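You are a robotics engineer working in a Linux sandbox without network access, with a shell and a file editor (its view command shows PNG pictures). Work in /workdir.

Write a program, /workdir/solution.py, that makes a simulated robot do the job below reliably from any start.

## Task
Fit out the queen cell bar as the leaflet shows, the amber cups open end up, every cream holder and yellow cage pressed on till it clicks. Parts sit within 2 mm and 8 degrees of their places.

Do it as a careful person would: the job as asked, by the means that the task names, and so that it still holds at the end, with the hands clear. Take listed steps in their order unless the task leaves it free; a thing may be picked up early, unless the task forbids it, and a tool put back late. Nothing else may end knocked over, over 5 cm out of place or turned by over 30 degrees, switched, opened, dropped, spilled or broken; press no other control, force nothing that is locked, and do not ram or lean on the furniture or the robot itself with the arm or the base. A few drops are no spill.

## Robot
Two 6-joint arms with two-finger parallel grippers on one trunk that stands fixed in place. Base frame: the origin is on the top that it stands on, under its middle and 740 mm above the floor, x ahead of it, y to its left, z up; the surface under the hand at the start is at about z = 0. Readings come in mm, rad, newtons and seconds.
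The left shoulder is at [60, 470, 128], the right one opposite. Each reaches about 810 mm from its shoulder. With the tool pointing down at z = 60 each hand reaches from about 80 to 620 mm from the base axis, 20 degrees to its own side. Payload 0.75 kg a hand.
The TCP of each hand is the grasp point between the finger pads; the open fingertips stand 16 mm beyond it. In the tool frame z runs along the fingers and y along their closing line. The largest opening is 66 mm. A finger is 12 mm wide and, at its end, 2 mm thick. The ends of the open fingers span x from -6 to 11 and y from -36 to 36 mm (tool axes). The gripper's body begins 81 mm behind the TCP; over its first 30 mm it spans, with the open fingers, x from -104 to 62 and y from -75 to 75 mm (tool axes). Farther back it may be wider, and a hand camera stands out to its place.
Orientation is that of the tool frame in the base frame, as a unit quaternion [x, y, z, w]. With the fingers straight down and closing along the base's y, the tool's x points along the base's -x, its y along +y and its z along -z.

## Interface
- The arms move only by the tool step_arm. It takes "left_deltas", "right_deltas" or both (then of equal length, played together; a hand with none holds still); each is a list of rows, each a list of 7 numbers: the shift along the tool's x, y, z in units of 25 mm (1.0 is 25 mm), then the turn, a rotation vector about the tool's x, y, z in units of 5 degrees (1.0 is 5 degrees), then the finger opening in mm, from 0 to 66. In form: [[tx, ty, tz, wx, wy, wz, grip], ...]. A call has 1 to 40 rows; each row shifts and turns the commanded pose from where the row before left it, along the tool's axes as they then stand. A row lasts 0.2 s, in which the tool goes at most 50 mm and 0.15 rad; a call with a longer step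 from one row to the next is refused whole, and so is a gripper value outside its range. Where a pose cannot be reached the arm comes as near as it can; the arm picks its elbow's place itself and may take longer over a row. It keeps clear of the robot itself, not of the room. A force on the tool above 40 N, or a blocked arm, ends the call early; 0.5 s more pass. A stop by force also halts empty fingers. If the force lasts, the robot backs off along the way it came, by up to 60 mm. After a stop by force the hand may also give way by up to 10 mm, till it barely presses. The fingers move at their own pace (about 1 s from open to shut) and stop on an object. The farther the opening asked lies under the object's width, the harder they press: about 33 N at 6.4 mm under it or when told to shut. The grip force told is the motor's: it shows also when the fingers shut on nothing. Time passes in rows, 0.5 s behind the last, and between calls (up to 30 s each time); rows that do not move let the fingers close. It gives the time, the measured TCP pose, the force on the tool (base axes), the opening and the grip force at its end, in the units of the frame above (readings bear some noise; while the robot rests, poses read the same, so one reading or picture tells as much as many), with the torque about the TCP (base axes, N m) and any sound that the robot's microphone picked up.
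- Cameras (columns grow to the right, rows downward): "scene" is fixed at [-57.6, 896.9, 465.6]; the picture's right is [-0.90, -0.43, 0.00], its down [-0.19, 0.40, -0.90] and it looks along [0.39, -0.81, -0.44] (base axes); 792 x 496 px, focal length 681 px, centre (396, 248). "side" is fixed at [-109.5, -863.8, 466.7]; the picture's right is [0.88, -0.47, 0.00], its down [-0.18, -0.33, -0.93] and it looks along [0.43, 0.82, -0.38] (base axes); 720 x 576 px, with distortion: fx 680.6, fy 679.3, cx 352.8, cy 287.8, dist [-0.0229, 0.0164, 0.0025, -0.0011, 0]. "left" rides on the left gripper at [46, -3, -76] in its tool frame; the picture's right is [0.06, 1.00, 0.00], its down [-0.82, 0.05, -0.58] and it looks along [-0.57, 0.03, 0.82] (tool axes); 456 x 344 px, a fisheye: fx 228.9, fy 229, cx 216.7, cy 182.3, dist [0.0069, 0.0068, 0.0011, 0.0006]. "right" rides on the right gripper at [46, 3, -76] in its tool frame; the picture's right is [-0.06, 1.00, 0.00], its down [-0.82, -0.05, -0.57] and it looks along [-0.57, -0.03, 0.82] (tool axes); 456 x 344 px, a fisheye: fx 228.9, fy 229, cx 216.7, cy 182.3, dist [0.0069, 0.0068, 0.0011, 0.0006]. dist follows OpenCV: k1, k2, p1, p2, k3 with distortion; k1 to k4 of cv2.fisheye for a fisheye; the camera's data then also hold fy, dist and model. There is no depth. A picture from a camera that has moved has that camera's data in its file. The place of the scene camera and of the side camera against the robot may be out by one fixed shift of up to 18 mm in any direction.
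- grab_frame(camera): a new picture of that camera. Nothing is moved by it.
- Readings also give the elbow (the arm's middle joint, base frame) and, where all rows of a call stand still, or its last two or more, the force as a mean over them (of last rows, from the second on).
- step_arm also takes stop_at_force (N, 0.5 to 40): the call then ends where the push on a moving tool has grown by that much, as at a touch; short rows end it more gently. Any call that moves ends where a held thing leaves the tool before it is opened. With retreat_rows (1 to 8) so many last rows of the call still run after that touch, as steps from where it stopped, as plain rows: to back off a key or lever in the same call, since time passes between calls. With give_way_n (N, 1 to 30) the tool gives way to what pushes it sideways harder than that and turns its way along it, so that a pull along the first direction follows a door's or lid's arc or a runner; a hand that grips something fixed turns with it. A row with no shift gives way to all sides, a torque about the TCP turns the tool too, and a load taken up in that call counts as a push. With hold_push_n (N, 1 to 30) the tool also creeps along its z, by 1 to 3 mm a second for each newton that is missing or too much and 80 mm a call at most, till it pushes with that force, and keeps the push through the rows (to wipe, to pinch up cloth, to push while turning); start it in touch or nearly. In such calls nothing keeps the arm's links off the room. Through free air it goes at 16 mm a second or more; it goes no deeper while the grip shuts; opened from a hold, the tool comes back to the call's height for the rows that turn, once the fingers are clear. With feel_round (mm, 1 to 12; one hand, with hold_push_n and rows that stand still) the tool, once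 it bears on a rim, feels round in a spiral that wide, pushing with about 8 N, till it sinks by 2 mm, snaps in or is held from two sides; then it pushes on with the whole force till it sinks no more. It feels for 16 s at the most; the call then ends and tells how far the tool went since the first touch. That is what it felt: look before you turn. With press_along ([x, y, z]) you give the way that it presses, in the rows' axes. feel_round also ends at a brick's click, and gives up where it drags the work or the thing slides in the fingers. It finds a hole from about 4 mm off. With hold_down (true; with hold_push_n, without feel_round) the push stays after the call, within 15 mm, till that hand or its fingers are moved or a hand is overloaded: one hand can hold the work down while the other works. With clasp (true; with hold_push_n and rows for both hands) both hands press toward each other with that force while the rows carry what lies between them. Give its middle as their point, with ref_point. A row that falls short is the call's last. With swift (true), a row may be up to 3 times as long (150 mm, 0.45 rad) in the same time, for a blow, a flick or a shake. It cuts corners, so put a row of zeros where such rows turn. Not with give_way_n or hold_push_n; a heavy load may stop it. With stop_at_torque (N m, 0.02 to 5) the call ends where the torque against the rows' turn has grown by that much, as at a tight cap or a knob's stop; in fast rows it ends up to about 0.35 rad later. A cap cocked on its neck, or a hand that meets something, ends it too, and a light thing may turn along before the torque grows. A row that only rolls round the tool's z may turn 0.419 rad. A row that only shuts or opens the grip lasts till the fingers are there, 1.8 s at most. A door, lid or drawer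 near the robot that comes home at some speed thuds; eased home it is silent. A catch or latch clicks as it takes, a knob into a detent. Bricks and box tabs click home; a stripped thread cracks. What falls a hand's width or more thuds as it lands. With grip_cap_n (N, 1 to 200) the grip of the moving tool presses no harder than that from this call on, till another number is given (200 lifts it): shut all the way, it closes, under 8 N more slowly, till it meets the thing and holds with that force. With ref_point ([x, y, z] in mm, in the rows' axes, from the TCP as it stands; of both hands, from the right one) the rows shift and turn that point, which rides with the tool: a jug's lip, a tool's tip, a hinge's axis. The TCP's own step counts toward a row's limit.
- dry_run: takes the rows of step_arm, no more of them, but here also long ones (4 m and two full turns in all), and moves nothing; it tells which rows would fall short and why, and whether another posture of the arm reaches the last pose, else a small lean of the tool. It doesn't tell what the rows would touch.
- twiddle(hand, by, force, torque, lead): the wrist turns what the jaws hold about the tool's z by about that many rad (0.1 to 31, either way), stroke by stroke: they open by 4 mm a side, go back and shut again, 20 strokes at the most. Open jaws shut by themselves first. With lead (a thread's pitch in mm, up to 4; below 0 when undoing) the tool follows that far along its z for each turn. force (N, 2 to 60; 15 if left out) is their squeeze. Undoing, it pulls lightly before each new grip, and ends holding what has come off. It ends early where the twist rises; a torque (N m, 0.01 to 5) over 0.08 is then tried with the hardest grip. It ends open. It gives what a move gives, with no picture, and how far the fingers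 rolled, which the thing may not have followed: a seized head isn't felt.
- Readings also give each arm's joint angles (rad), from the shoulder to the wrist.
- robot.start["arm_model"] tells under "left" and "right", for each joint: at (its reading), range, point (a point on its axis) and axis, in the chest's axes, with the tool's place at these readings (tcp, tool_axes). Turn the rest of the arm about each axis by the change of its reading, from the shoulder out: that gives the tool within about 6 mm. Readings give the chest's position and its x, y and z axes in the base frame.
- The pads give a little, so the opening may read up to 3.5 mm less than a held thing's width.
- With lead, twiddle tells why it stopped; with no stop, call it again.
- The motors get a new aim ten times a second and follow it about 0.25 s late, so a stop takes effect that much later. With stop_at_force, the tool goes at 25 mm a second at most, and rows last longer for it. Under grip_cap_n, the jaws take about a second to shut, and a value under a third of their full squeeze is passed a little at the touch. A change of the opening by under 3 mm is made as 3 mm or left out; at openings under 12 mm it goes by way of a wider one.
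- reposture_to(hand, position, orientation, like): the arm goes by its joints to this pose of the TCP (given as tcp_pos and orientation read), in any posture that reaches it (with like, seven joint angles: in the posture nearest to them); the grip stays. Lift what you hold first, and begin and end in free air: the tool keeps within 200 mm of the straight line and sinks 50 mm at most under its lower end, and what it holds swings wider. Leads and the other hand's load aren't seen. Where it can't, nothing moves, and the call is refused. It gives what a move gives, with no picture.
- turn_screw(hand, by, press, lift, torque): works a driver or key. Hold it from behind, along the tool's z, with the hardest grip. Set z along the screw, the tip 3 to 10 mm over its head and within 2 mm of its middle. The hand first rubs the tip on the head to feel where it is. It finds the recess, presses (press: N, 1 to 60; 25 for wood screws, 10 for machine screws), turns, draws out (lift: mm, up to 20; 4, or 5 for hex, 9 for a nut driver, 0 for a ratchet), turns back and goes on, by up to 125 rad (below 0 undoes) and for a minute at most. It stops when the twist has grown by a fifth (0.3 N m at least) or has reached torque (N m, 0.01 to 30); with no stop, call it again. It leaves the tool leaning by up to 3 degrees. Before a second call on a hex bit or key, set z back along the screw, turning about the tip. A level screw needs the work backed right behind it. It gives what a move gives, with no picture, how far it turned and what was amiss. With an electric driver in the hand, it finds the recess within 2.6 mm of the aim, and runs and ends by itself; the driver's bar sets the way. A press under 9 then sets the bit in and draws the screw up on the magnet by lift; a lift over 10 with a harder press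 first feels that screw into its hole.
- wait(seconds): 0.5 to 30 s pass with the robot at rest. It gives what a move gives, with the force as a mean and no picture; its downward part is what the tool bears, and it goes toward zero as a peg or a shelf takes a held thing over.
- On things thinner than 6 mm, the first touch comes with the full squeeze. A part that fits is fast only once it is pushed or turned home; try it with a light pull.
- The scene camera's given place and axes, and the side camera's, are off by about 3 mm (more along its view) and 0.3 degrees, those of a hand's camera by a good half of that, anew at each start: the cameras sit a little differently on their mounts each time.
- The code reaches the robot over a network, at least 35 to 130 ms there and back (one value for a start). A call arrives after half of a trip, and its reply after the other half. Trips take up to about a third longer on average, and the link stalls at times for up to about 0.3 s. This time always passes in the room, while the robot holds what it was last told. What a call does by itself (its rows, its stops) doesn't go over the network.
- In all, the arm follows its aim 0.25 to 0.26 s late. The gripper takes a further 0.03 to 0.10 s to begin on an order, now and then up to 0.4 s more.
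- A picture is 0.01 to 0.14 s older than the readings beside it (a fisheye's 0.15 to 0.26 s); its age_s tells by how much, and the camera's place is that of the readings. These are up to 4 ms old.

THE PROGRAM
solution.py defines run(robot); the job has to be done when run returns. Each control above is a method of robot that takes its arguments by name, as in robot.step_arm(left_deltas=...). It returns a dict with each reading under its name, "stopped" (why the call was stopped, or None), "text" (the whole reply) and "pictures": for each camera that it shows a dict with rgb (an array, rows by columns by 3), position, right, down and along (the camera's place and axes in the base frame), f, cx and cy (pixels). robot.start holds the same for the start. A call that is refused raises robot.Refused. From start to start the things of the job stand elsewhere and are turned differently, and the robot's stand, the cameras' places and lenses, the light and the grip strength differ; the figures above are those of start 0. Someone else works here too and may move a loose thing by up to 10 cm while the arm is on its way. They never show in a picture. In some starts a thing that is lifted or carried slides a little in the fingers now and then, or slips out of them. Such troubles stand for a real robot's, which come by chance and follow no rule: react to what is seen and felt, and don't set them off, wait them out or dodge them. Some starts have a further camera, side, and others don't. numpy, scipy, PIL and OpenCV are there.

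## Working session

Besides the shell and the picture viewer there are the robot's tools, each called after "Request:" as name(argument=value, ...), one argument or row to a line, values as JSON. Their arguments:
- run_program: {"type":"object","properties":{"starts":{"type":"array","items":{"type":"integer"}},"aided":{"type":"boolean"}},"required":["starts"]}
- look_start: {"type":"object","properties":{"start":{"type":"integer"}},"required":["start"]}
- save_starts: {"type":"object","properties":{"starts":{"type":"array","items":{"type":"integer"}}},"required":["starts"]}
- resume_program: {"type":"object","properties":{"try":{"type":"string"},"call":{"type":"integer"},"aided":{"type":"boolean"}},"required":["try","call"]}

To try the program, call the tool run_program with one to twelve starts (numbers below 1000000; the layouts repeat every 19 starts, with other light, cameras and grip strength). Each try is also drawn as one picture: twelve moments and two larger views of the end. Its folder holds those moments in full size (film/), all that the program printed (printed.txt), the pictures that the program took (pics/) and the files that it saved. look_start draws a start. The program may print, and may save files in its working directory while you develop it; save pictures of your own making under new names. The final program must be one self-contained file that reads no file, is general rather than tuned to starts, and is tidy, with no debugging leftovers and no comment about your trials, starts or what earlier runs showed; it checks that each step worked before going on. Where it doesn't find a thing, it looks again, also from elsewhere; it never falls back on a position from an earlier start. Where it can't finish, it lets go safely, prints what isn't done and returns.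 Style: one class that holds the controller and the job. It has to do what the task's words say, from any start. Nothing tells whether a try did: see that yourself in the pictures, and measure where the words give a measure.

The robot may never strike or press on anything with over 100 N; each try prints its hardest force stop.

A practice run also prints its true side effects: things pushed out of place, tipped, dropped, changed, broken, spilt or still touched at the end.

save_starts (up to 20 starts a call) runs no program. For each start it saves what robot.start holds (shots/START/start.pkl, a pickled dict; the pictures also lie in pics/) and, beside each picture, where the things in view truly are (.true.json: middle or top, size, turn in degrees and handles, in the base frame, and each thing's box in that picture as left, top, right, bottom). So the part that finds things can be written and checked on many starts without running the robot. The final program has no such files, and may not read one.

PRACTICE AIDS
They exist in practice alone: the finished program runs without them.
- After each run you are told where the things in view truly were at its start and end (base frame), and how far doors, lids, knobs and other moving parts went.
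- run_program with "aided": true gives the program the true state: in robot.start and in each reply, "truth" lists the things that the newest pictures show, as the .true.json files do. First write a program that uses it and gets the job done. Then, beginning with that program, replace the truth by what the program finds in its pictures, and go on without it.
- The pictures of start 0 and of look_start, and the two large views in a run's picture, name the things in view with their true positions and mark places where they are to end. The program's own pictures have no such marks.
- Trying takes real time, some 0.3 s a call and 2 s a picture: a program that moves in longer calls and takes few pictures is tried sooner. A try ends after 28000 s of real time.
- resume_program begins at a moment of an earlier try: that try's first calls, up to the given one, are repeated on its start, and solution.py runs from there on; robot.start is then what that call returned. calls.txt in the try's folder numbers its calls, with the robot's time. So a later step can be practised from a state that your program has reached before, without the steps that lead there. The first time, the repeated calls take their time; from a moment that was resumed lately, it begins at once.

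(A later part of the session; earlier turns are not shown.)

```bash
cd /workdir && ls && wc -l src/* && cat src/10_head* src/20_arm*
```

```text
D1.pkl
D2.pkl
D3.pkl
S.pkl
built.py
cal0.pkl
cal1.py
cal2.py
cal3.py
cal4.py
dev.py
devlib.py
ds.py
dv.py
e1.py
e10.py
e11.py
e12.py
e13.py
e14.py
e2.py
e3.py
e5.py
e6.py
e7.py
e8.py
e9.py
ed.py
exp1.py
exp2.py
fg.py
fg2.py
fits_cage.pkl
fits_cup.pkl
fits_holder.pkl
fr.py
fr2.py
jig0.py
jig1.py
jig2.py
kin.py
lib0.py
lib1.py
mk.py
mont.py
o.sh
o1.txt
out.txt
p1.py
p2.py
pics
probe1.py
pv.py
rep.sh
runs
shots
simarm.py
slim.py
solution.py
src
src_bak1
src_bak2
src_bak3
src_bak4
st1.py
start0
sv.py
t1.py
t10.py
t11.py
t12.py
t13.py
t14.py
t15.py
t16.py
t17.py
t18.py
t19.py
t2.py
t20.py
t21.py
t22.py
t23.py
t24.py
t25.py
t26.py
t27.py
t28.py
t29.py
t3.py
t30.py
t31.py
t32.py
t33.py
t34.py
t35.py
t4.py
t5.py
t6.py
t7.py
t8.py
t9.py
top.py
truth.pkl
v
wr.py
x0.py
x1.py
x2.py
  365 src/10_head.py
  214 src/20_arm.py
  239 src/30_view.py
  144 src/40_plan.py
  130 src/50_parts.py
  114 src/60_survey.py
  138 src/70_choose.py
  231 src/80_handle.py
  140 src/90_job.py
 1715 total
"""Fits out the queen cell bar: holders on the studs, cups in the holders, cages over the cups."""
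import contextlib
import functools
import itertools
from types import SimpleNamespace as Record

import cv2
import numpy as np
from scipy import ndimage
from scipy.spatial.transform import Rotation

HANDS = ("left", "right")
MOVING_JOINTS = [0, 1, 3, 4, 5, 6]
EX, EY, UP = np.eye(3)
TOOL_DOWN = np.diag([-1.0, 1.0, -1.0])

# The arm: masses in kg, give of the joints in rad per N m, their slack in rad (bare, per N m).
LINK_MASSES = (0.8, 0.7, 0.8)
JOINT_GIVE = np.array([0.0, 3.4, 2.8, 0.0, 0.0, 0.0]) * 1e-3
JOINT_SLACK = np.array([4.8, 2.5, 6.8, 2.2, 1.5, 4.0]) * 1e-3
SLACK_PER_LOAD = np.array([0.0, 1.35, 0.0, 0.0, 0.0, 0.0]) * 1e-3
LINK_FLEX = np.array([0.0, 0.0, 1.5, 3.0, 2.5, 0.0]) * 1e-3
# A joint that is farther than this from where its command should put it has been held back.
MOST_BIAS = 0.03
# How far a joint's command has to lead its reading, in rad, for each N m that it is to press with.
JOINT_YIELD = np.array([23.3, 3.8, 4.4, 100.0, 27.0, 96.0]) * 1e-3
# Spread of the calibration's unknowns: joint offsets, flex of the links, camera shift, camera turn.
CALIBRATION_SPREAD = np.r_[0.02, 0.02, 0.02, 0.05, 0.05, 0.07, 0.0007, 0.0012, 0.003, 0.003,
                           [2.0] * 3, [0.004] * 3]

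# One finger's outline as its camera sees it (tool frame, y from the pad's face, mm):
# outer knuckle, near corner of the tip, far corner of the tip, far edge of the pad.
FINGER_OUTLINE = np.array([[17.6, 19.3, -30.5], [7.6, 0.0, 18.0], [-2.0, 0.0, 18.0], [-20.6, 4.5, -43.3]])

# The hand's hull (tool frame, mm). A finger's sections: z, least x, greatest x, thickness, margin.
FINGER_SECTIONS = ((17, -5, 11, 3, 0), (7, -7, 12, 7, 1), (-5, -11, 14, 11, 2), (-18, -15, 16, 16, 3),
                   (-32, -19, 18, 21, 4), (-48, -23, 23, 27, 6), (-64, -25, 25, 32, 8))
BODY_HULL = np.array([[x, y, z, 10] for x in np.linspace(-104, 62, 9) for y in np.linspace(-75, 75, 8)
                      for z in (-81, -111, -150) if z == -81 or x in (-104, 62) or abs(y) == 75])
FINGERTIP, TIP_HALF_WIDTH = np.array([2.5, 0.0, 17.0]), 8.0
PITCHES = (-55, -45, -30, -15, 0, 15, 25, 35)
PITCH_LIMITS = (-70.0, 50.0)
# The tilts at which a part can be set down on the table, and the cost of the moves that are then still to come.
RESTS = ((0, 12), (90, 28), (-90, 28), (180, 45))
APPROACH = 30.0
MOST_ROUNDS = 100
# Ways round an obstacle, smallest first: the arm is raised, drawn in or stretched out, and swung aside.
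DETOURS = sorted((np.array([swing, -lift - 0.6 * fold, fold, 0, 0, 0])
                  for lift in (0, 0.06, 0.13, 0.22, 0.35, 0.5, 0.8) for fold in (0, -0.3, 0.4, -0.6, 0.8, 1.3)
                  for swing in (0, -0.15, 0.15, -0.4, 0.4)), key=lambda detour: np.abs(detour) @ [3, 2, 1, 0, 0, 0])

# The jig in its own frame (y along the bar), as boxes: y of the middle, half x, half y, foot, top.
JIG_FOOT = 0.9
SOCKET_YS = (-75.0, -25.0, 25.0, 75.0)
JIG_BOXES = np.array([[0, 34.3, 144.1, 0, 19.3], [0, 13.1, 129.7, 19.3, 31.6]]
                     + [[y, 12.3, 12.35, 31.6, 32.8] for y in SOCKET_YS]
                     + [[y, 27.8, 7.8, 32.5, 34.5] for y in (-116, 116)]) + [0, 0, 0, JIG_FOOT, JIG_FOOT]
PLATE_TOP = JIG_BOXES[2, 4]

# Where the left hand looks over the table from (x, y, pitch); the right one mirrors it.
OVERVIEW_STOPS = ((260, 420, 5), (380, 450, -8), (380, 200, -8), (270, 120, 5), (150, 210, 3))
OVERVIEW_SHIFTS = (0, 0, -50, 40, -90)
HEADINGS = np.arange(-180.0, 180.0, 20.0)
PLAN_CELL = 3.0
PLAN_GRID = np.moveaxis(np.mgrid[-60:730:PLAN_CELL, -750:660:PLAN_CELL], 0, -1)
# The boards' looks and half sizes; the leaflet's half width and lean.
BOARDS = {"green": (60.0, 110.0, 2.5), "brown": (25.0, 100.0, 11.0)}
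LEAFLET_HALF, LEAFLET_LEAN = 210.0, 34.0

# Light wood: lightness, redness and blueness as logarithms, and how far cameras and light may take them.
WOOD_TONES, WOOD_TONE_SPREAD = np.array([5.1, 0.21, -0.32]), np.array([0.7, 0.16, 0.22])

# The parts, in mm about their middles, in the order in which they are fitted.
# seat: the height of a fitted part's middle over the socket plate. entry: how much higher it first meets anything.
# width: what the fingers read when they hold it. squeeze: their force. push: the hardest push (N) to bring it home.
# pitch: the best pitch of the tool to fit it, and the cost of each degree off. slant: how aslant it may be set down.
# holds: where along its axis the fingertips go when it stands, and when it lies.
# pixel, scale: the grain at which it is matched. least: the score of a match that is to be believed.
# vague: by how many degrees its lean in one picture may be wrong. slots: how many ring its side.
# profile: radius and height of each corner from the foot's middle to the top's, and the shade of the face after it.
SHAPES = {
    "holder": Record(
        radius=11.0, half=8.0, seat=8.0, entry=8.0, width=21.0, squeeze=200, push=27, clicks=True,
        pitch=(0, 1.5), slant=20, holds=((-4, -2, 0), (0.5,)), pixel=0.5, scale=2.0, least=60, vague=9, slots=0,
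        profile=np.array([[0, -0.5, -0.7], [7, -0.5, -0.8], [7, -8, 0], [11, -8, -0.45], [11, 3, -0.36],
                          [9.5, 3, -0.2], [9.5, 6.7, -0.08], [8.05, 8, 0], [7.05, 8, 0], [6.1, 6.6, -0.5],
                          [6.1, 3.5, -0.29], [0, 3.5, 0]])),
    "cup": Record(
        radius=6.0, half=6.5, seat=17.8, entry=5.0, width=11.0, squeeze=12, push=15, clicks=False,
        pitch=(15, 0.4), slant=15, holds=((0.5, 2), (-2.5,)), pixel=0.4, scale=2.0, least=70, vague=9, slots=0,
        profile=np.array([[0, -6.5, 0], [4.9, -6.5, -0.1], [5.5, 6.5, 0], [4, 6.5, -0.93], [3.6, -5, -1.3],
                          [0, -5, 0]])),
    "cage": Record(
        radius=11.5, half=34.0, seat=45.3, entry=13.0, width=21.0, squeeze=200, push=27, clicks=True,
        pitch=(0, 1.5), slant=0, holds=((12, 18), (8, 0, 18, -8, -18, 26, -26)), pixel=0.8, scale=4.0, least=700,
        vague=1, slots=8,
        profile=np.array([[0, 32, -0.7], [9.4, 32, -0.65], [9.4, -34, 0], [11, -34, 0], [11, -24.2, -0.15],
                          [10.8, 26.6, 0], [10.8, 34, 0], [0, 34, 0]])),
}
KINDS = list(SHAPES)
# How a rendering's layers (outline, shade, normals, rim of the outline) usually show in the likeness and in
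# the lightness: their strengths, the spread of these, and the picture's noise.
LAYER_MODELS = ((np.array([0.85, 0, 0, 0, 0, 0]), np.array([0.06, 0.1, 0.01, 0.01, 0.01, 0.3]), 0.25),
                (np.array([0, 1.0, 0, 0, 0.22, 0]), np.array([0.4, 0.06, 0.1, 0.1, 0.1, 0.1]), 0.2))
SLOTTED_FACE = 4


def unit(v):
    v = np.asarray(v, float)
    return v / np.maximum(np.linalg.norm(v, axis=-1, keepdims=True), 1e-12)


def turn(vector):
    """The rotation matrix of a rotation vector."""
    return cv2.Rodrigues(np.asarray(vector, float))[0]


def turn_of(matrix):
    return Rotation.from_matrix(matrix).as_rotvec()


def about(axis, degrees):
    return turn(np.radians(degrees) * np.asarray(axis, float))


def tool_axes(heading, pitch):
    """The tool pointing down, its camera away from the heading; a pitch below 0 points it toward the heading."""
    return about(UP, heading) @ TOOL_DOWN @ about(EY, pitch)


def bearing(vector):
    return np.degrees(np.arctan2(vector[1], vector[0]))


def wrap(degrees):
    return (degrees + 180) % 360 - 180


def angle_between(a, b):
    return np.degrees(np.arccos(np.clip(np.dot(unit(a), unit(b)), -1, 1)))


def nearest_rotation(matrix):
    u, _, vt = np.linalg.svd(np.asarray(matrix, float))
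    return u @ vt


def frame_of(axis):
    """Some right-handed axes whose third is this direction."""
    x, y, z = axis / np.linalg.norm(axis)
    sign = 1.0 if z >= 0 else -1.0
    k = -1 / (sign + z)
    return np.array([[1 + sign * x * x * k, x * y * k, x], [sign * x * y * k, sign + y * y * k, y], [-sign * x, -y, z]])


def rim_points(axis, radius, half):
    """Points round both ends and the middle of a cylinder."""
    angles = np.linspace(0, 2 * np.pi, 8, endpoint=False)
    return np.array([[radius * np.cos(a), radius * np.sin(a), h] for a in angles for h in (-half, 0, half)]) @ frame_of(axis).T


def outline_of(part):
    shape = SHAPES[part.kind]
    return part.centre + rim_points(part.axis, shape.radius, shape.half)


def likely_part(kind, centre, axis, promise, doubt=5.0, known=False):
    """A loose part: how well worth a look it is, how far (mm) it may be off, and whether it has been measured."""
    return Record(kind=kind, centre=centre, axis=axis, promise=promise, doubt=doubt, known=known)


def apart(a, b):
    """The level distance between two points."""
    return np.linalg.norm((a - b)[:2])


def reach_down(kind, axis):
    """How far below its middle a part's lowest point lies."""
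    return SHAPES[kind].half * abs(axis[2]) + SHAPES[kind].radius * np.hypot(*axis[:2])


def lean_of(held):
    """The pitch of the tool at which the part that it holds is upright."""
    return np.degrees(np.arctan2(held.axis[0], -held.axis[2]))


def loose_ways(axis, across, height, tilt):
    """The ways in which a part that is not held may be off."""
    return np.r_[np.c_[np.diag([across, across, height]), np.zeros((3, 3))],
                 np.c_[np.zeros((2, 3)), frame_of(axis)[:, :2].T * tilt]]


def jacobian(function, x, steps):
    """The function's value at x and its derivatives by forward differences."""
    value = function(x)
    columns = [(function(x + step * e) - value) / step for step, e in zip(steps, np.eye(len(x)))]
    return value, np.array(columns).T


def sample(image, pixels, interpolation=cv2.INTER_LINEAR):
    pixels = np.asarray(pixels, np.float32)
    return cv2.remap(image, pixels[..., 0], pixels[..., 1], interpolation)


def to_pixels(lens, points):
    """Projects points of the camera's frame through a fisheye."""
    radius = np.maximum(np.hypot(points[..., 0], points[..., 1]), 1e-9)
    theta = np.arctan2(radius, points[..., 2])
    bent = theta * np.polyval([*lens.dist[::-1], 1.0], theta ** 2)
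    return points[..., :2] * (bent / radius)[..., None] * lens.focal + lens.centre


def to_rays(lens, pixels):
    flat = (np.asarray(pixels, float) - lens.centre) / lens.focal
    bent = np.maximum(np.linalg.norm(flat, axis=-1), 1e-9)
    theta = bent
    for _ in range(8):
        theta = bent / np.polyval([*lens.dist[::-1], 1.0], theta ** 2)
    return np.concatenate([flat * (np.sin(theta) / bent)[..., None], np.cos(theta)[..., None]], -1)


def rays_hit_box(points, eye, low, high):
    """Tells for each point whether the box lies between it and the eye."""
    way = eye - points + 1e-9
    first, second = (low - points) / way, (high - points) / way
    enter, leave = np.minimum(first, second).max(1), np.maximum(first, second).min(1)
    return (enter < leave) & (leave > 0) & (enter < 1)


def ramp(values, low, high):
    return np.clip((values - low) / (high - low), 0, 1)


def likeness(kind, tones):
    """From 0 to 1, how much each pixel's tones are those of a thing of this kind."""
    light, red, blue = np.moveaxis(tones, -1, 0)
    green = -red - 0.6 * blue
    if kind == "cage":
        return ramp(blue, -0.25, -0.8) * ramp(green, -0.05, 0.25)
    if kind == "cup":
        return np.maximum(ramp(red, 0.1, 0.3) * ramp(blue, -0.12, -0.42), ramp(red - 0.2 * np.minimum(light + 1.7, 0), 0.38, 0.5))
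    if kind == "far cup":
        return np.maximum(likeness("cup", tones), 0.7 * ramp(red, 0.07, 0.2) * ramp(light, -0.8, -0.55))
    if kind == "holder":
        green = blur(green, 1.0)
        return ramp(green, 0.008, 0.028) * ramp(green, 0.16, 0.1) * ramp(red, 0.08, 0.02) * ramp(light, -2.3, -1.8)
    if kind == "far holder":
        return opened(likeness("holder", tones) * ramp(light, -1.3, -0.9), 5)
    if kind == "green":
        return ramp(red, -0.2, -0.35) * ramp(green, 0.15, 0.3)
    if kind == "brown":
        return ramp(red, 0.1, 0.25) * ramp(blue, -0.6, -0.35)
    if kind == "table":
        return ramp(np.abs(red), 0.12, 0.06) * ramp(np.abs(blue), 0.16, 0.1) * ramp(light, -0.7, -0.5)
    if kind == "jig":
        return ramp(light, -0.35, -0.75) * ramp(red, -0.05, 0.05) - 0.4
    return ramp(blue, 0.07, 0.16) * ramp(light, -0.8, -0.5)


def render(shape, centre, axis, eye, rays, softness):
    """The layers of a part's look along rays from an eye."""
    frame = frame_of(axis)
    origin, ways = (eye - centre) @ frame, rays.reshape(-1, 3) @ frame
    flat, toward = (ways[:, :2] ** 2).sum(1), ways[:, :2] @ origin[:2]
    near = np.flatnonzero(toward ** 2 >= flat * (origin[:2] @ origin[:2] - shape.radius ** 2))
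    ways, flat, toward = ways[near], flat[near], toward[near]
    corners, edges = shape.profile[:-1, :2], np.diff(shape.profile[:, :2], axis=0)
    outward, upward = unit(edges[:, ::-1] * [1, -1]).T[..., None]
    gap = outward * corners[:, :1] + upward * (corners[:, 1:] - origin[2])
    a = outward ** 2 * flat - (upward * ways[:, 2]) ** 2 + 1e-15
    b = outward ** 2 * toward + upward * ways[:, 2] * gap
    c = outward ** 2 * (origin[:2] @ origin[:2]) - gap ** 2
    depths = (-b - np.sign(outward) * np.sqrt(np.maximum(b * b - a * c, 0))) / a
    radii = np.sqrt(np.maximum(origin[:2] @ origin[:2] + depths * (2 * toward + depths * flat), 1e-9))
    across, up = radii - corners[:, :1], origin[2] + depths * ways[:, 2] - corners[:, 1:]
    along = (across * edges[:, :1] + up * edges[:, 1:]) / (edges ** 2).sum(1, keepdims=True)
    depths[(np.abs(across * outward + up * upward) > 1e-3) | (np.abs(along - 0.5) > 0.5)] = np.inf
    hit = np.flatnonzero(depths.min(0) < np.inf)
    face = depths[:, hit].argmin(0)
    points = origin + depths[face, hit, None] * ways[hit]
    normals = np.c_[points[:, :2] / radii[face, hit, None] * outward[face], upward[face]] @ frame.T
    layers = np.zeros((rays[..., 0].size, 5), np.float32)
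    ripple = np.cos(2 * np.pi * shape.slots * along[face, hit]) * (face == SLOTTED_FACE) * bool(shape.slots)
    layers[near[hit]] = np.c_[np.ones(len(hit)), shape.profile[face, 2] * (1 - ripple), normals]
< truncated lines 405-415 >
...ge, 0.7), cv2.MORPH_OPEN, cv2.getStructuringElement(cv2.MORPH_ELLIPSE, (width, width)))


def match_plan(plan, pattern, reach, yaws):
    """For each cell of a plan, the best score of a pattern of weights(x, y), and the turn that gives it."""
    count = int(reach / PLAN_CELL)
    grid = np.moveaxis(np.mgrid[-count:count + 1, -count:count + 1], 0, -1) * PLAN_CELL
    patterns = [pattern(*np.moveaxis(grid @ about(UP, yaw)[:2, :2], -1, 0)).astype(np.float32) for yaw in yaws]
    scores = np.array([cv2.filter2D(plan, -1, weights, borderType=cv2.BORDER_CONSTANT) for weights in patterns])
    return scores.max(0), np.asarray(yaws)[scores.argmax(0)]


def best_match(plan, pattern, reach, yaws):
    """The score, place and turn of a pattern's best match in a plan."""
    scores, turns = match_plan(plan, pattern, reach, yaws)
    cell = np.unravel_index(scores.argmax(), scores.shape)
    return scores[cell], np.r_[PLAN_GRID[cell], 0], turns[cell]


def slab_pattern(half_x, half_y, rim, x, y):
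    """A rectangle against its surroundings."""
    outside = np.maximum(np.abs(x) - half_x, np.abs(y) - half_y)
    inner = ramp(outside, PLAN_CELL / 2, -PLAN_CELL / 2)
    outer = (1 - inner) * (outside < rim)
    return inner / inner.sum() - 1.5 * outer / outer.sum()


def leaflet_pattern(x, y):
    """The strip over the leaflet's foot against the table before and beside it."""
    strip = (x > 0) & (x < 24) & (np.abs(y) < LEAFLET_HALF)
    around = (np.abs(x) < 24) & (np.abs(y) < LEAFLET_HALF + 30) & ~strip
    return strip / strip.sum() - around / around.sum()


def jig_pattern(x, y):
    """The jig's dark base and plates against its light bar and the table."""
    x, y = np.abs(x), np.abs(y)
    base = (x < 35) & (y < 145)
    light = (x < 13) & (y < 130) & (np.abs(np.abs(y - 50) - 25) > 12)
    return (base - 2.5 * light - 0.8 * ((x < 52) & (y < 175) & ((x > 39) | (y > 150)))) / base.sum()


def box(middle, axes, half):
    return np.r_[middle, np.ravel(axes), half]


def distances(points, boxes):
    """From each point to the nearest of the boxes."""
    local = np.matmul(points - boxes[:, None, :3], boxes[:, 3:12].reshape(-1, 3, 3))
    beyond = np.abs(local) - boxes[:, None, 12:]
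    return (np.linalg.norm(np.maximum(beyond, 0), axis=-1) + np.minimum(beyond.max(-1), 0)).min(0)


def hidden(points, eye, boxes):
    """Tells for each point whether one of the boxes hides it from the eye."""
    frames = [(each[:3], each[3:12].reshape(3, 3), each[12:]) for each in boxes]
    return np.any([rays_hit_box((points - middle) @ axes, (eye - middle) @ axes, -half, half)
                   for middle, axes, half in frames], 0)


@functools.lru_cache(None)
def hand_hull(opening):
    """Spheres (x, y, z, radius) that cover the fingers and the gripper's body."""
    fingers = [[x, side * (opening / 2 + y), z, margin] for z, low, high, thickness, margin in FINGER_SECTIONS
               for x in np.linspace(low, high, 3) for y in (0, thickness) for side in (-1, 1)]
    return np.r_[fingers, BODY_HULL]


class Setback(Exception):
    """A step did not work; the job looks again and goes on."""


class QueenCellBar:
    """The controller of both arms and the job."""

    def __init__(self, robot):
        self.robot = robot
        self.reply = robot.start
        self.arms = {hand: self.build_arm(hand) for hand in HANDS}
        self.jig = None
        self.jig_sightings = []
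        self.fixtures = {}
        self.table = np.ones(PLAN_GRID.shape[:2], np.float32)
        self.parts = []
        self.misses = []
        self.clicks = 0
        self.calibrated = False
        self.sockets = [Record(y=y, stack=[]) for y in SOCKET_YS]

    # ------------------------------------------------------------------ kinematics

    def build_arm(self, hand):
        """Takes an arm's dimensions from the robot's own model."""
        start = self.robot.start
        model = start["arm_model"][hand]
        chest = np.array(start["chest axes"], float).T
        points = np.array(model["point"], float)[MOVING_JOINTS] @ chest.T + start["chest position"]
        tcp = chest @ model["tcp"] + start["chest position"]
        shoulder, elbow, wrist = points[1], points[2], points[4]
        upper = np.linalg.norm(elbow - shoulder)
        side = chest @ model["axis"][1]
        lean = np.arctan2((elbow - shoulder) @ np.cross(side, UP), (elbow - shoulder)[2])
        arm = Record(hand=hand, shoulder=shoulder, upper=upper, fore=np.linalg.norm(wrist - elbow),
                     tool=np.linalg.norm(tcp - wrist), crank=lean - model["at"][1],
                     sense=np.sign(model["axis"][0][2]), limits=np.array(model["range"])[MOVING_JOINTS],
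                     calibration=np.zeros(len(CALIBRATION_SPREAD)), finger_fit=None,
                     bias=np.zeros(6), play=np.zeros(6), grip=66.0, held=None, lens=None, table_tones=[],
                     snags=[], parked=False)
        arm.q = self.read_joints(arm)
        arm.home = self.posture(arm, shoulder * [1, 0.9, 0] + [200, 0, 300], TOOL_DOWN)
        arm.command = arm.q + self.sag(arm, arm.q)
        return arm

    @staticmethod
    def chain(arm, q):
        """The tool's place and axes at these joint angles, with a point and the axis of each joint."""
        base = turn(UP * arm.sense * q[0])
        side = base[:, 1]
        elbow = arm.shoulder + arm.upper * (base @ [np.sin(q[1] + arm.crank), 0, np.cos(q[1] + arm.crank)])
        fore = base @ turn(EY * (q[1] + q[2])) @ turn(UP * arm.sense * q[3])
        wrist = elbow + arm.fore * fore[:, 2]
        axes = fore @ turn(EY * q[4]) @ turn(UP * arm.sense * q[5])
        return (wrist + arm.tool * axes[:, 2], axes,
                np.array([arm.shoulder, arm.shoulder, elbow, wrist, wrist, wrist]),
                np.array([UP * arm.sense, side, side, fore[:, 2] * arm.sense, fore[:, 1], axes[:, 2] * arm.sense]))

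    @staticmethod
    def posture(arm, place, axes):
        """The joint angles that reach a pose, the wrist always bent the same way; None if it is too far."""
        reach = place - arm.tool * axes[:, 2] - arm.shoulder
        span, a, b = np.linalg.norm(reach), arm.upper, arm.fore
        if not abs(a - b) + 1 < span < a + b - 1e-3:
            return None
        heading, slope = np.arctan2(reach[1], reach[0]), np.arctan2(np.hypot(*reach[:2]), reach[2])
        shoulder = slope - np.arccos((a * a + span * span - b * b) / (2 * a * span)) - arm.crank
        fore = slope + np.arccos((b * b + span * span - a * a) / (2 * b * span))
        w = (turn(UP * heading) @ turn(EY * fore)).T @ axes
        return np.array([arm.sense * heading, shoulder, fore - shoulder, arm.sense * np.arctan2(w[1, 2], w[0, 2]),
                         np.arccos(np.clip(w[2, 2], -1, 1)), arm.sense * np.arctan2(w[2, 1], -w[2, 0])])

    def loads(self, arm, q):
        """The torque that the arm's own weight puts on each joint, in N m."""
        place, axes, points, joint_axes = self.chain(arm, q)
        centres = (0.4 * points[1] + 0.6 * points[2], (points[2] + points[4]) / 2, place - 110 * axes[:, 2])
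        torques = np.zeros(6)
        for mass, centre, carriers in zip(LINK_MASSES, centres, (2, 3, 6)):
            lever = (centre - points[:carriers]) * 9.81e-3 * mass
            torques[:carriers] += lever[:, 0] * joint_axes[:carriers, 1] - lever[:, 1] * joint_axes[:carriers, 0]
        return torques

    def sag(self, arm, q):
        return -JOINT_GIVE * self.loads(arm, q)

    def slack(self, arm, q):
        return JOINT_SLACK + SLACK_PER_LOAD * np.abs(self.loads(arm, q))

    def joint_errors(self, arm, q, calibration=None):
        """How far the links truly stand from the motors' readings."""
        calibration = arm.calibration if calibration is None else calibration
        return calibration[:6] + (LINK_FLEX + np.r_[0, calibration[6:10], 0]) * self.loads(arm, q)

    def pose(self, arm, q=None, calibration=None):
        """The tool's true place and axes at these readings (by default the present ones)."""
        q = arm.q if q is None else q
        return self.chain(arm, q + self.joint_errors(arm, q, calibration))[:2]

    def solve(self, arm, place, axes):
        """The readings at which the tool truly has this pose, or None."""
        q = self.posture(arm, place, axes)
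        return None if q is None else q - self.joint_errors(arm, q)

    def read_joints(self, arm):
        """The joint readings, refined by the finer reading of the tool's pose."""
        rough = np.array(self.reply[f"{arm.hand}_joint angles"], float)[MOVING_JOINTS]
        axes = Rotation.from_quat(self.reply[f"{arm.hand}_orientation"]).as_matrix()
        return self.refine_joints(arm, rough, np.array(self.reply[f"{arm.hand}_tcp_pos"], float), axes, 0.002)

    def refine_joints(self, arm, rough, place, axes, axes_spread):
        now, now_axes, points, joint_axes = self.chain(arm, rough)
        rows = np.r_[np.cross(joint_axes, now - points).T / 0.1, joint_axes.T / axes_spread, np.eye(6) / 0.002]
        gaps = np.r_[(place - now) / 0.1, turn_of(axes @ now_axes.T) / axes_spread, np.zeros(6)]
        return rough + np.linalg.lstsq(rows, gaps, rcond=None)[0]

    # ------------------------------------------------------------------ motion

    def take(self, reply):
        """Notes a reply's readings, and where each joint stands within its slack."""
        self.reply = reply
        heard = [line for line in reply["text"].splitlines() if line.startswith("heard")]
        self.clicks += any("snap" in line or "click" in line for line in heard)
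        for arm in self.arms.values():
            arm.q = self.read_joints(arm)
            lag, slack = arm.command - arm.q - self.sag(arm, arm.q), self.slack(arm, arm.q)
            arm.play = np.clip(lag - arm.bias, -slack, slack)
            arm.bias = np.clip(lag - arm.play, -MOST_BIAS, MOST_BIAS)
        return reply

    @staticmethod
    def snag(arm, q, reason):
        """A setback in a posture, which is shunned from now on."""
        arm.snags.append(q)
        return Setback(reason)

    def opening(self, arm):
        return self.reply[f"{arm.hand}_opening"]

    def between(self, arm, start, end, step=30.0):
        """Joint angles evenly spaced from start to end, each a short row from the one before."""
        swing = np.abs(end - start)
        length = np.linalg.norm(self.chain(arm, end)[0] - self.chain(arm, start)[0])
        count = int(max(length / step, swing.sum() / 0.14, swing[:3].max() / 0.06)) + 1
        return list(np.linspace(start, end, count + 1)[1:])

    def send(self, arm, commands, rest=0, **options):
        """Plays a list of joint commands as rows of step_arm, then some rows that stand still."""
        knots = [arm.command, *commands]
        commands = [q for a, b in zip(knots, knots[1:]) for q in self.between(arm, a, b)] + [knots[-1]] * rest
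        for first in range(0, len(commands), 40):
            batch = commands[first:first + 40]
            poses = [self.chain(arm, q)[:2] for q in [arm.command] + batch]
            rows = [[*(axes.T @ (end - start) / 25), *(np.degrees(turn_of(axes.T @ end_axes)) / 5), arm.grip]
                    for (start, axes), (end, end_axes) in zip(poses, poses[1:])]
            reply = self.robot.step_arm(**{f"{arm.hand}_deltas": np.array(rows).tolist()}, **options)
            arm.command = batch[-1]
            self.take(reply)
            if reply["stopped"]:
                arm.command, arm.bias = arm.q, np.zeros(6)
                raise self.snag(arm, arm.q, reply["stopped"])
        return self.reply

    def aim_for(self, arm, q, motion):
        """The command that brings the joints to q, each coming from the side that its motion tells."""
        play = np.where(np.abs(motion) > 4e-4, np.sign(motion) * self.slack(arm, q), arm.play)
        return q + self.sag(arm, q) + arm.bias + play

    def glide(self, arm, place, axes=None, step=8.0):
        """Moves the tool along a straight line to a pose."""
        here, here_axes = self.pose(arm)
        swing = np.zeros(3) if axes is None else turn_of(axes @ here_axes.T)
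        count = int(max(np.linalg.norm(place - here) / step, np.linalg.norm(swing) / 0.08)) + 1
        path = [arm.q]
        for share in np.arange(1, count + 1) / count:
            q = self.solve(arm, here + share * (place - here), turn(share * swing) @ here_axes)
            if q is None or np.abs(q - path[-1]).max() > 0.6:
                raise Setback("a place is out of reach")
            path.append(q)
        return self.send(arm, [self.aim_for(arm, q, q - arm.q) for q in path[1:]])

    def reposture(self, arm, q):
        """Goes by the joints to these readings; this also makes the commanded pose known again."""
        command = q + self.sag(arm, q)
        place, axes = self.chain(arm, command)[:2]
        reply = self.robot.reposture_to(hand=arm.hand, position=place.tolist(),
                                        orientation=Rotation.from_matrix(axes).as_quat().tolist(),
                                        like=np.insert(command, 2, 0.0).tolist())
        arm.command, arm.bias = command, np.zeros(6)
        return self.take(reply)

    def settle(self, arm, place, axes, tip, tolerance=0.4, height_tolerance=1.0, tries=10):
        """Nudges the joints till a point of the tool lies where that pose would put it."""
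        goal = place + axes @ tip
        weights = np.r_[1, 1, tolerance / height_tolerance, [25.0] * 3]
        for attempt in range(tries + 1):
            here, here_axes, points, joint_axes = self.chain(arm, arm.q + self.joint_errors(arm, arm.q))
            point = here + here_axes @ tip
            error = np.r_[goal - point, turn_of(axes @ here_axes.T)]
            if attempt == tries or (np.linalg.norm(error[:2]) < tolerance and abs(error[2]) < height_tolerance
                                    and np.linalg.norm(error[3:]) < 0.025):
                return error[:3]
            rates = np.r_[np.cross(joint_axes, point - points).T, joint_axes.T] * weights[:, None]
            choices = []
            for used in itertools.product((0, 1), repeat=3):
                free = np.array(used + (1, 1, 1), bool)
                motion = np.zeros(6)
                motion[free] = np.linalg.solve(rates[:, free].T @ rates[:, free] + 30 * np.eye(free.sum()),
                                               rates[:, free].T @ (error * weights))
                reversals = (motion[:3] * arm.play[:3] < 0).sum()
                cost = ((rates @ motion - error * weights) ** 2).sum() + (0.3 * sum(used) + reversals) * tolerance ** 2
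                choices.append((cost, motion))
            motion = min(choices, key=lambda choice: choice[0])[1]
            self.send(arm, [self.aim_for(arm, arm.q + motion, motion)])

    def set_grip(self, arm, opening, **options):
        arm.grip = min(float(opening), 66.0)
        return self.send(arm, [], rest=2, **options)
```

```bash
cd /workdir && cat src/80_handle*
```

```text
    # ------------------------------------------------------------------ handling a part

    def examine(self, part, arms):
        """Measures a part from close by: from above, then aslant till it is plain which way it lies."""
        shape, views, fit = SHAPES[part.kind], [], part
        fitted = [self.seat(socket, part.kind) + rim_points(UP, shape.radius, shape.half)
                  for socket in self.sockets if part.kind in socket.stack and apart(self.seat(socket), part.centre) < 80]

        def cost(stance):
            if not views:
                return stance.cost + 0.05 * stance.distance + 0.02 * abs(stance.pitch) + stance.arm.parked
            spread = min(angle_between(stance.sight, fit.centre - view.eye) for view in views)
            return (stance.cost + 0.05 * stance.distance + 0.3 * abs(spread - 42)
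                    - 12 * abs(stance.sight[:2] @ fit.axis[:2])
                    + 30 * hidden(fit.centre[None], fit.centre - stance.sight * stance.distance, screens)[0])

        screens = self.obstacles(part)
        screens = screens[[distances(part.centre[None], each[None])[0] > 3 for each in screens]]
        for _ in range(5):
            stances = self.vantages(arms, fit.centre, (150, 180, 230), (-15, -30, -45, 25) if views else (0, -20, 15, -40))
            if not stances:
                raise Setback(f"a {part.kind} cannot be looked at")
            stance = min(stances, key=cost)
            arms, stance.arm.grip = [stance.arm], 66.0
            self.travel(stance.arm, stance.q)
            views.append(self.without(self.look(stance.arm), fitted))
            if len(views) == 1:
                fit = self.spot_part(views[0], part)
                continue
            fit = self.identify(views, fit)
            if fit.score < 0 or (fit.score > shape.least and fit.lead > 40 + 0.04 * fit.score):
                break
        if fit.score < shape.least:
            self.parts = [each for each in self.parts if each is not part]
            raise Setback(f"no {part.kind} is where one seemed to be")
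        self.put_to_rest(fit)
        vars(fit).update(promise=1.0, doubt=1.0, known=True, seen_by=arms[0])
        body = box(fit.centre, frame_of(fit.axis), [shape.radius, shape.radius, shape.half])[None]
        others = [each for each in self.parts if distances(each.centre[None], body)[0] > 4]
        if len(others) == len(self.parts) or part.doubt > 10:
            others = [each for each in others if each is not part]
        self.parts = others + [fit]
        return fit

    def refit(self, view, kind, centre, axis, ways, slides=((0, 0, 0),)):
        """Fits a part anew in one picture; it may have shifted a little, or slid, since it was measured."""
        matches = [(*self.seek_part(view, kind, centre + slide, [axis], 6)[0], slide) for slide in np.array(slides)]
        _, match, _, slide = max(matches, key=lambda match: match[0] - match[3] @ match[3] / 4)
        sight, shifts = unit(centre - view.eye), np.array(ways)[:, :3]
        rates = shifts @ (np.eye(3) - 0.8 * np.outer(sight, sight))
        amounts = np.linalg.solve(rates @ rates.T + 0.25 * np.eye(len(ways)), rates @ (match - centre - 0.8 * sight * (sight @ slide)))
        starts = [amounts, None] if np.linalg.norm(match - centre) > 2 else [amounts]
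        return max((self.fit_part([view], kind, centre, axis, ways, start) for start in starts), key=lambda fit: fit.score)

    def holds_something(self, arm):
        return arm.grip == 0 and self.opening(arm) > 4

    def measure_held(self, arm, held, across, along, swing):
        """Finds how the part sits in the fingers, given how far (mm, rad) it may be from an earlier estimate."""
        view, shape = self.look(arm), SHAPES[held.kind]
        if not self.holds_something(arm):
            raise Setback(f"the {held.kind} slipped out of the fingers")
        place, axes = self.pose(arm, view.q)
        x, y, z = axes.T
        lever = axes @ (held.centre - FINGERTIP + 5 * UP)
        ways = [[*x * across, 0, 0, 0], [*y * 0.5, 0, 0, 0], [*z * along, 0, 0, 0], [*np.cross(y, lever) * swing, *y * swing]]
        guess = held.kind, place + axes @ held.centre, axes @ held.axis
        slides = np.outer(np.arange(-2, 3) * shape.half / 6, z)
        fit = self.refit(view, *guess, ways, slides)
        self.note("swing", arm, angle_between(fit.axis, guess[2]), fit)
        if angle_between(fit.axis, guess[2]) < shape.vague:
            fit = self.refit(view, *guess, ways[:3], slides)
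        if fit.score > 0:
            arm.held = Record(kind=held.kind, centre=(fit.centre - place) @ axes, axis=fit.axis @ axes)
        self.note("held", arm, held, fit)
        return view

    def lower(self, arm, place, axes, gap):
        """Lines the fingertips up some way over a pose, then goes straight down to it. Tells how far off they stay."""
        self.glide(arm, place + gap * UP, axes)
        error = self.settle(arm, place + gap * UP, axes, FINGERTIP, 0.7, 2.0, tries=6)
        if np.linalg.norm(error[:2]) > 2.5:
            raise self.snag(arm, arm.q, "the hand cannot be lined up")
        self.glide(arm, place + UP, axes, step=5)
        error = self.settle(arm, place, axes, FINGERTIP, 1.0, 0.8, tries=3)
        self.note("lower", arm, error, None)
        return np.linalg.norm(error)

    def rise(self, arm, height):
        """Takes the tool straight up, or up and inward where the arm is too short for that."""
        place, axes = self.pose(arm)
        goals = (place + height * UP + drift * unit((arm.shoulder - place) * [1, 1, 0]) for drift in (0, 10, 25, 50))
        self.glide(arm, next((goal for goal in goals if self.solve(arm, goal, axes) is not None), place))

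    def pick(self, part, grasp):
        """Takes hold of a part, after a last look at it from between the fingers."""
        arm, shape = grasp.arm, SHAPES[part.kind]
        arm.grip = grasp.opening
        self.travel(arm, grasp.above)
        ways = [[4, 0, 0, 0, 0, 0], [0, 4, 0, 0, 0, 0], [0, 0, 0, 0, 0, 0.1]]
        fit = self.refit(self.look(arm), part.kind, part.centre + part.lift * UP, part.axis, ways)
        self.note("pregrasp", arm, part, fit)
        if fit.score < 10:
            part.known = False
            raise Setback(f"the {part.kind} is no longer there")
        swing = about(UP, bearing(fit.axis) - bearing(part.axis) if abs(part.axis[2]) < 0.7 else 0)
        if self.lower(arm, fit.centre + swing @ (grasp.place - part.centre), swing @ grasp.axes, grasp.rise - 16) > 5:
            raise self.snag(arm, grasp.q, f"the fingers cannot get down to the {part.kind}")
        held = self.as_held(fit, *self.pose(arm))
        self.set_grip(arm, 0, grip_cap_n=shape.squeeze)
        if abs(self.opening(arm) - shape.width) > 3.5:
            self.release(arm, grasp.opening, grasp.rise)
            raise self.snag(arm, grasp.q, f"the fingers did not get the {part.kind}")
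        self.parts = [each for each in self.parts if each is not part]
        arm.held = held
        self.rise(arm, grasp.rise)
        self.measure_held(arm, held, 2.5, 1.0, 0.05)

    def release(self, arm, opening, height):
        self.set_grip(arm, opening)
        arm.held = None
        self.rise(arm, height)

    def set_down(self, arm, landing, lift):
        """Puts the held part on a spot of the table."""
        self.travel(arm, landing.above)
        self.measure_held(arm, arm.held, 1.5, 1.5, 0.08)
        place, axes = self.setting_pose(arm.held, landing.target + lift * UP, landing.heading, landing.tilt, False)
        if self.lower(arm, place, axes, 8) > 10:
            raise self.snag(arm, landing.q, f"the {arm.held.kind} cannot be set down")
        self.parts.append(self.as_set_down(arm.held, *self.pose(arm)))
        self.note("down", arm, arm.held, self.parts[-1])
        self.release(arm, landing.opening, landing.rise)

    def seat_as_seen(self, view, socket, kind):
        """Where a part belongs on a socket, as the picture shows it to the arm that took it."""
        place, axes = self.pose(view.arm, view.q)
        clear = self.without(view, [place + outline_of(view.arm.held) @ axes.T] if view.arm.held else [])
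        fit = self.fit_jig(clear, self.jig, (2.0, 0.01), 5)
        self.note("jig", view.arm, view, fit)
        if fit is None:
            return self.seat(socket, kind)
        return view.eye + view.axes @ fit.axes.T @ ([0, socket.y, PLATE_TOP + SHAPES[kind].seat] - fit.eye)

    def line_up(self, arm, landing, held):
        """Brings the held part just over its socket, by sight. Gives the pose that seats it, and the part's foot."""
        shape = SHAPES[held.kind]
        for attempt in range(5):
            view = self.measure_held(arm, held, 0.7, 3.0, 0.05)
            seat = self.seat_as_seen(view, landing.socket, held.kind)
            place, axes = self.setting_pose(arm.held, seat, landing.heading, 0, True)
            foot = arm.held.centre - shape.half * arm.held.axis
            here, here_axes = self.pose(arm)
            gap = here + here_axes @ foot - place - axes @ foot
            self.note("gap", arm, seat, gap)
            if np.linalg.norm(gap[:2]) < 0.6 and gap[2] < shape.entry + 6 and attempt:
                break
            self.glide(arm, place + (shape.entry + 3.5) * UP, axes, step=5)
            self.settle(arm, place + (shape.entry + 3.5) * UP, axes, foot)
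        return place, axes, foot

    def press(self, arm, place, axes, foot):
        """Pushes straight down, harder step by step, till the part clicks or, if it is a loose fit, is down."""
        shape, bias, goal, clicks = SHAPES[arm.held.kind], arm.bias.copy(), place + axes @ foot, self.clicks
        lowest = goal[2] + (-4 if shape.clicks else 1)
        for push in range(0, shape.push + 1, 3):
            clicked = self.clicks > clicks
            here, here_axes, points, joint_axes = self.chain(arm, arm.q + self.joint_errors(arm, arm.q))
            point = here + here_axes @ foot
            q = self.solve(arm, np.r_[goal[:2], point[2] - 1] - axes @ foot, axes)
            if q is None or point[2] < lowest or self.reply[f"{arm.hand}_ft_force"][2] > 31:
                break
            lead = JOINT_YIELD * (np.cross(joint_axes, point - points) @ UP) * -push / 1000
            play = 0.7 * self.slack(arm, q) * np.clip((q - arm.q) / 1e-3, -1, 1)
            self.send(arm, [q + self.sag(arm, q) + bias + lead + play], rest=2)
            self.note("press", arm, push, self.pose(arm)[0] + self.pose(arm)[1] @ foot - goal)
            if clicked:
                break

    def insert(self, arm, place, axes, foot):
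        """Takes the held part down into its seat, then the load off. Tells whether it went home."""
        self.glide(arm, place + 7.5 * UP, axes, step=2)
        self.settle(arm, place + 7 * UP, axes, foot, 0.5, 1.5, tries=4)
        self.note("press", arm, -1, self.pose(arm)[0] + self.pose(arm)[1] @ foot - place - axes @ foot)
        clicks, bias = self.clicks, arm.bias.copy()
        with contextlib.suppress(Setback):
            self.press(arm, place, axes, foot)
        home = self.clicks > clicks if SHAPES[arm.held.kind].clicks else self.pose(arm)[0][2] < place[2] + 3.5
        self.send(arm, [arm.q + self.sag(arm, arm.q) + bias], rest=1)
        self.note("press", arm, 99, self.pose(arm)[0] + self.pose(arm)[1] @ foot - place - axes @ foot)
        arm.bias = bias
        return home

    def sits(self, view, socket, kind):
        """Tells whether a picture shows a part of this kind upright on a socket."""
        shape, seat = SHAPES[kind], self.seat_as_seen(view, socket, kind)
        ways = np.r_[np.eye(6)[:3], [[*np.cross(way, UP) * 0.3 * shape.half, *way * 0.3] for way in (EX, EY)]]
        fit = self.refit(view, kind, seat, UP, ways)
        sits = fit.score > 0 and angle_between(fit.axis, UP) < 12 and apart(fit.centre, seat) < 4
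        self.note("sits", view.arm, sits, (seat, fit))
        return sits

    def confirm(self, socket, view=None):
        """Looks whether the top part of a socket sits right; if not, it counts as a loose part again."""
        kind = socket.stack[-1]
        if view and self.sits(view, socket, kind):
            return
        stances = self.vantages(self.arms.values(), self.seat(socket, kind), (140, 170, 220), (0, -20, 15))
        for _ in range(1 if view else 2):
            if not stances:
                return
            stance = min(stances, key=lambda stance: stance.cost + 0.05 * stance.distance + 3 * stance.arm.parked)
            self.travel(stance.arm, stance.q)
            if self.sits(self.look(stance.arm), socket, kind):
                return
            stances = [each for each in stances if angle_between(each.sight, stance.sight) > 15]
        print(f"A {kind} does not sit right; it is taken up again.")
        socket.stack.pop()
        self.parts.append(likely_part(kind, self.seat(socket, kind), UP, 2.0, known=True))

    def put_on(self, arm, landing):
        """Fits the held part on its socket."""
        kind = arm.held.kind
        self.travel(arm, landing.above)
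        if not self.insert(arm, *self.line_up(arm, landing, arm.held)):
            raise self.snag(arm, landing.q, f"a {kind} does not go home")
        landing.socket.stack.append(kind)
        self.release(arm, landing.opening, APPROACH + SHAPES[kind].half / 2)
        self.confirm(landing.socket, self.look(arm))
        self.note("seated", arm, landing.socket, kind)
```

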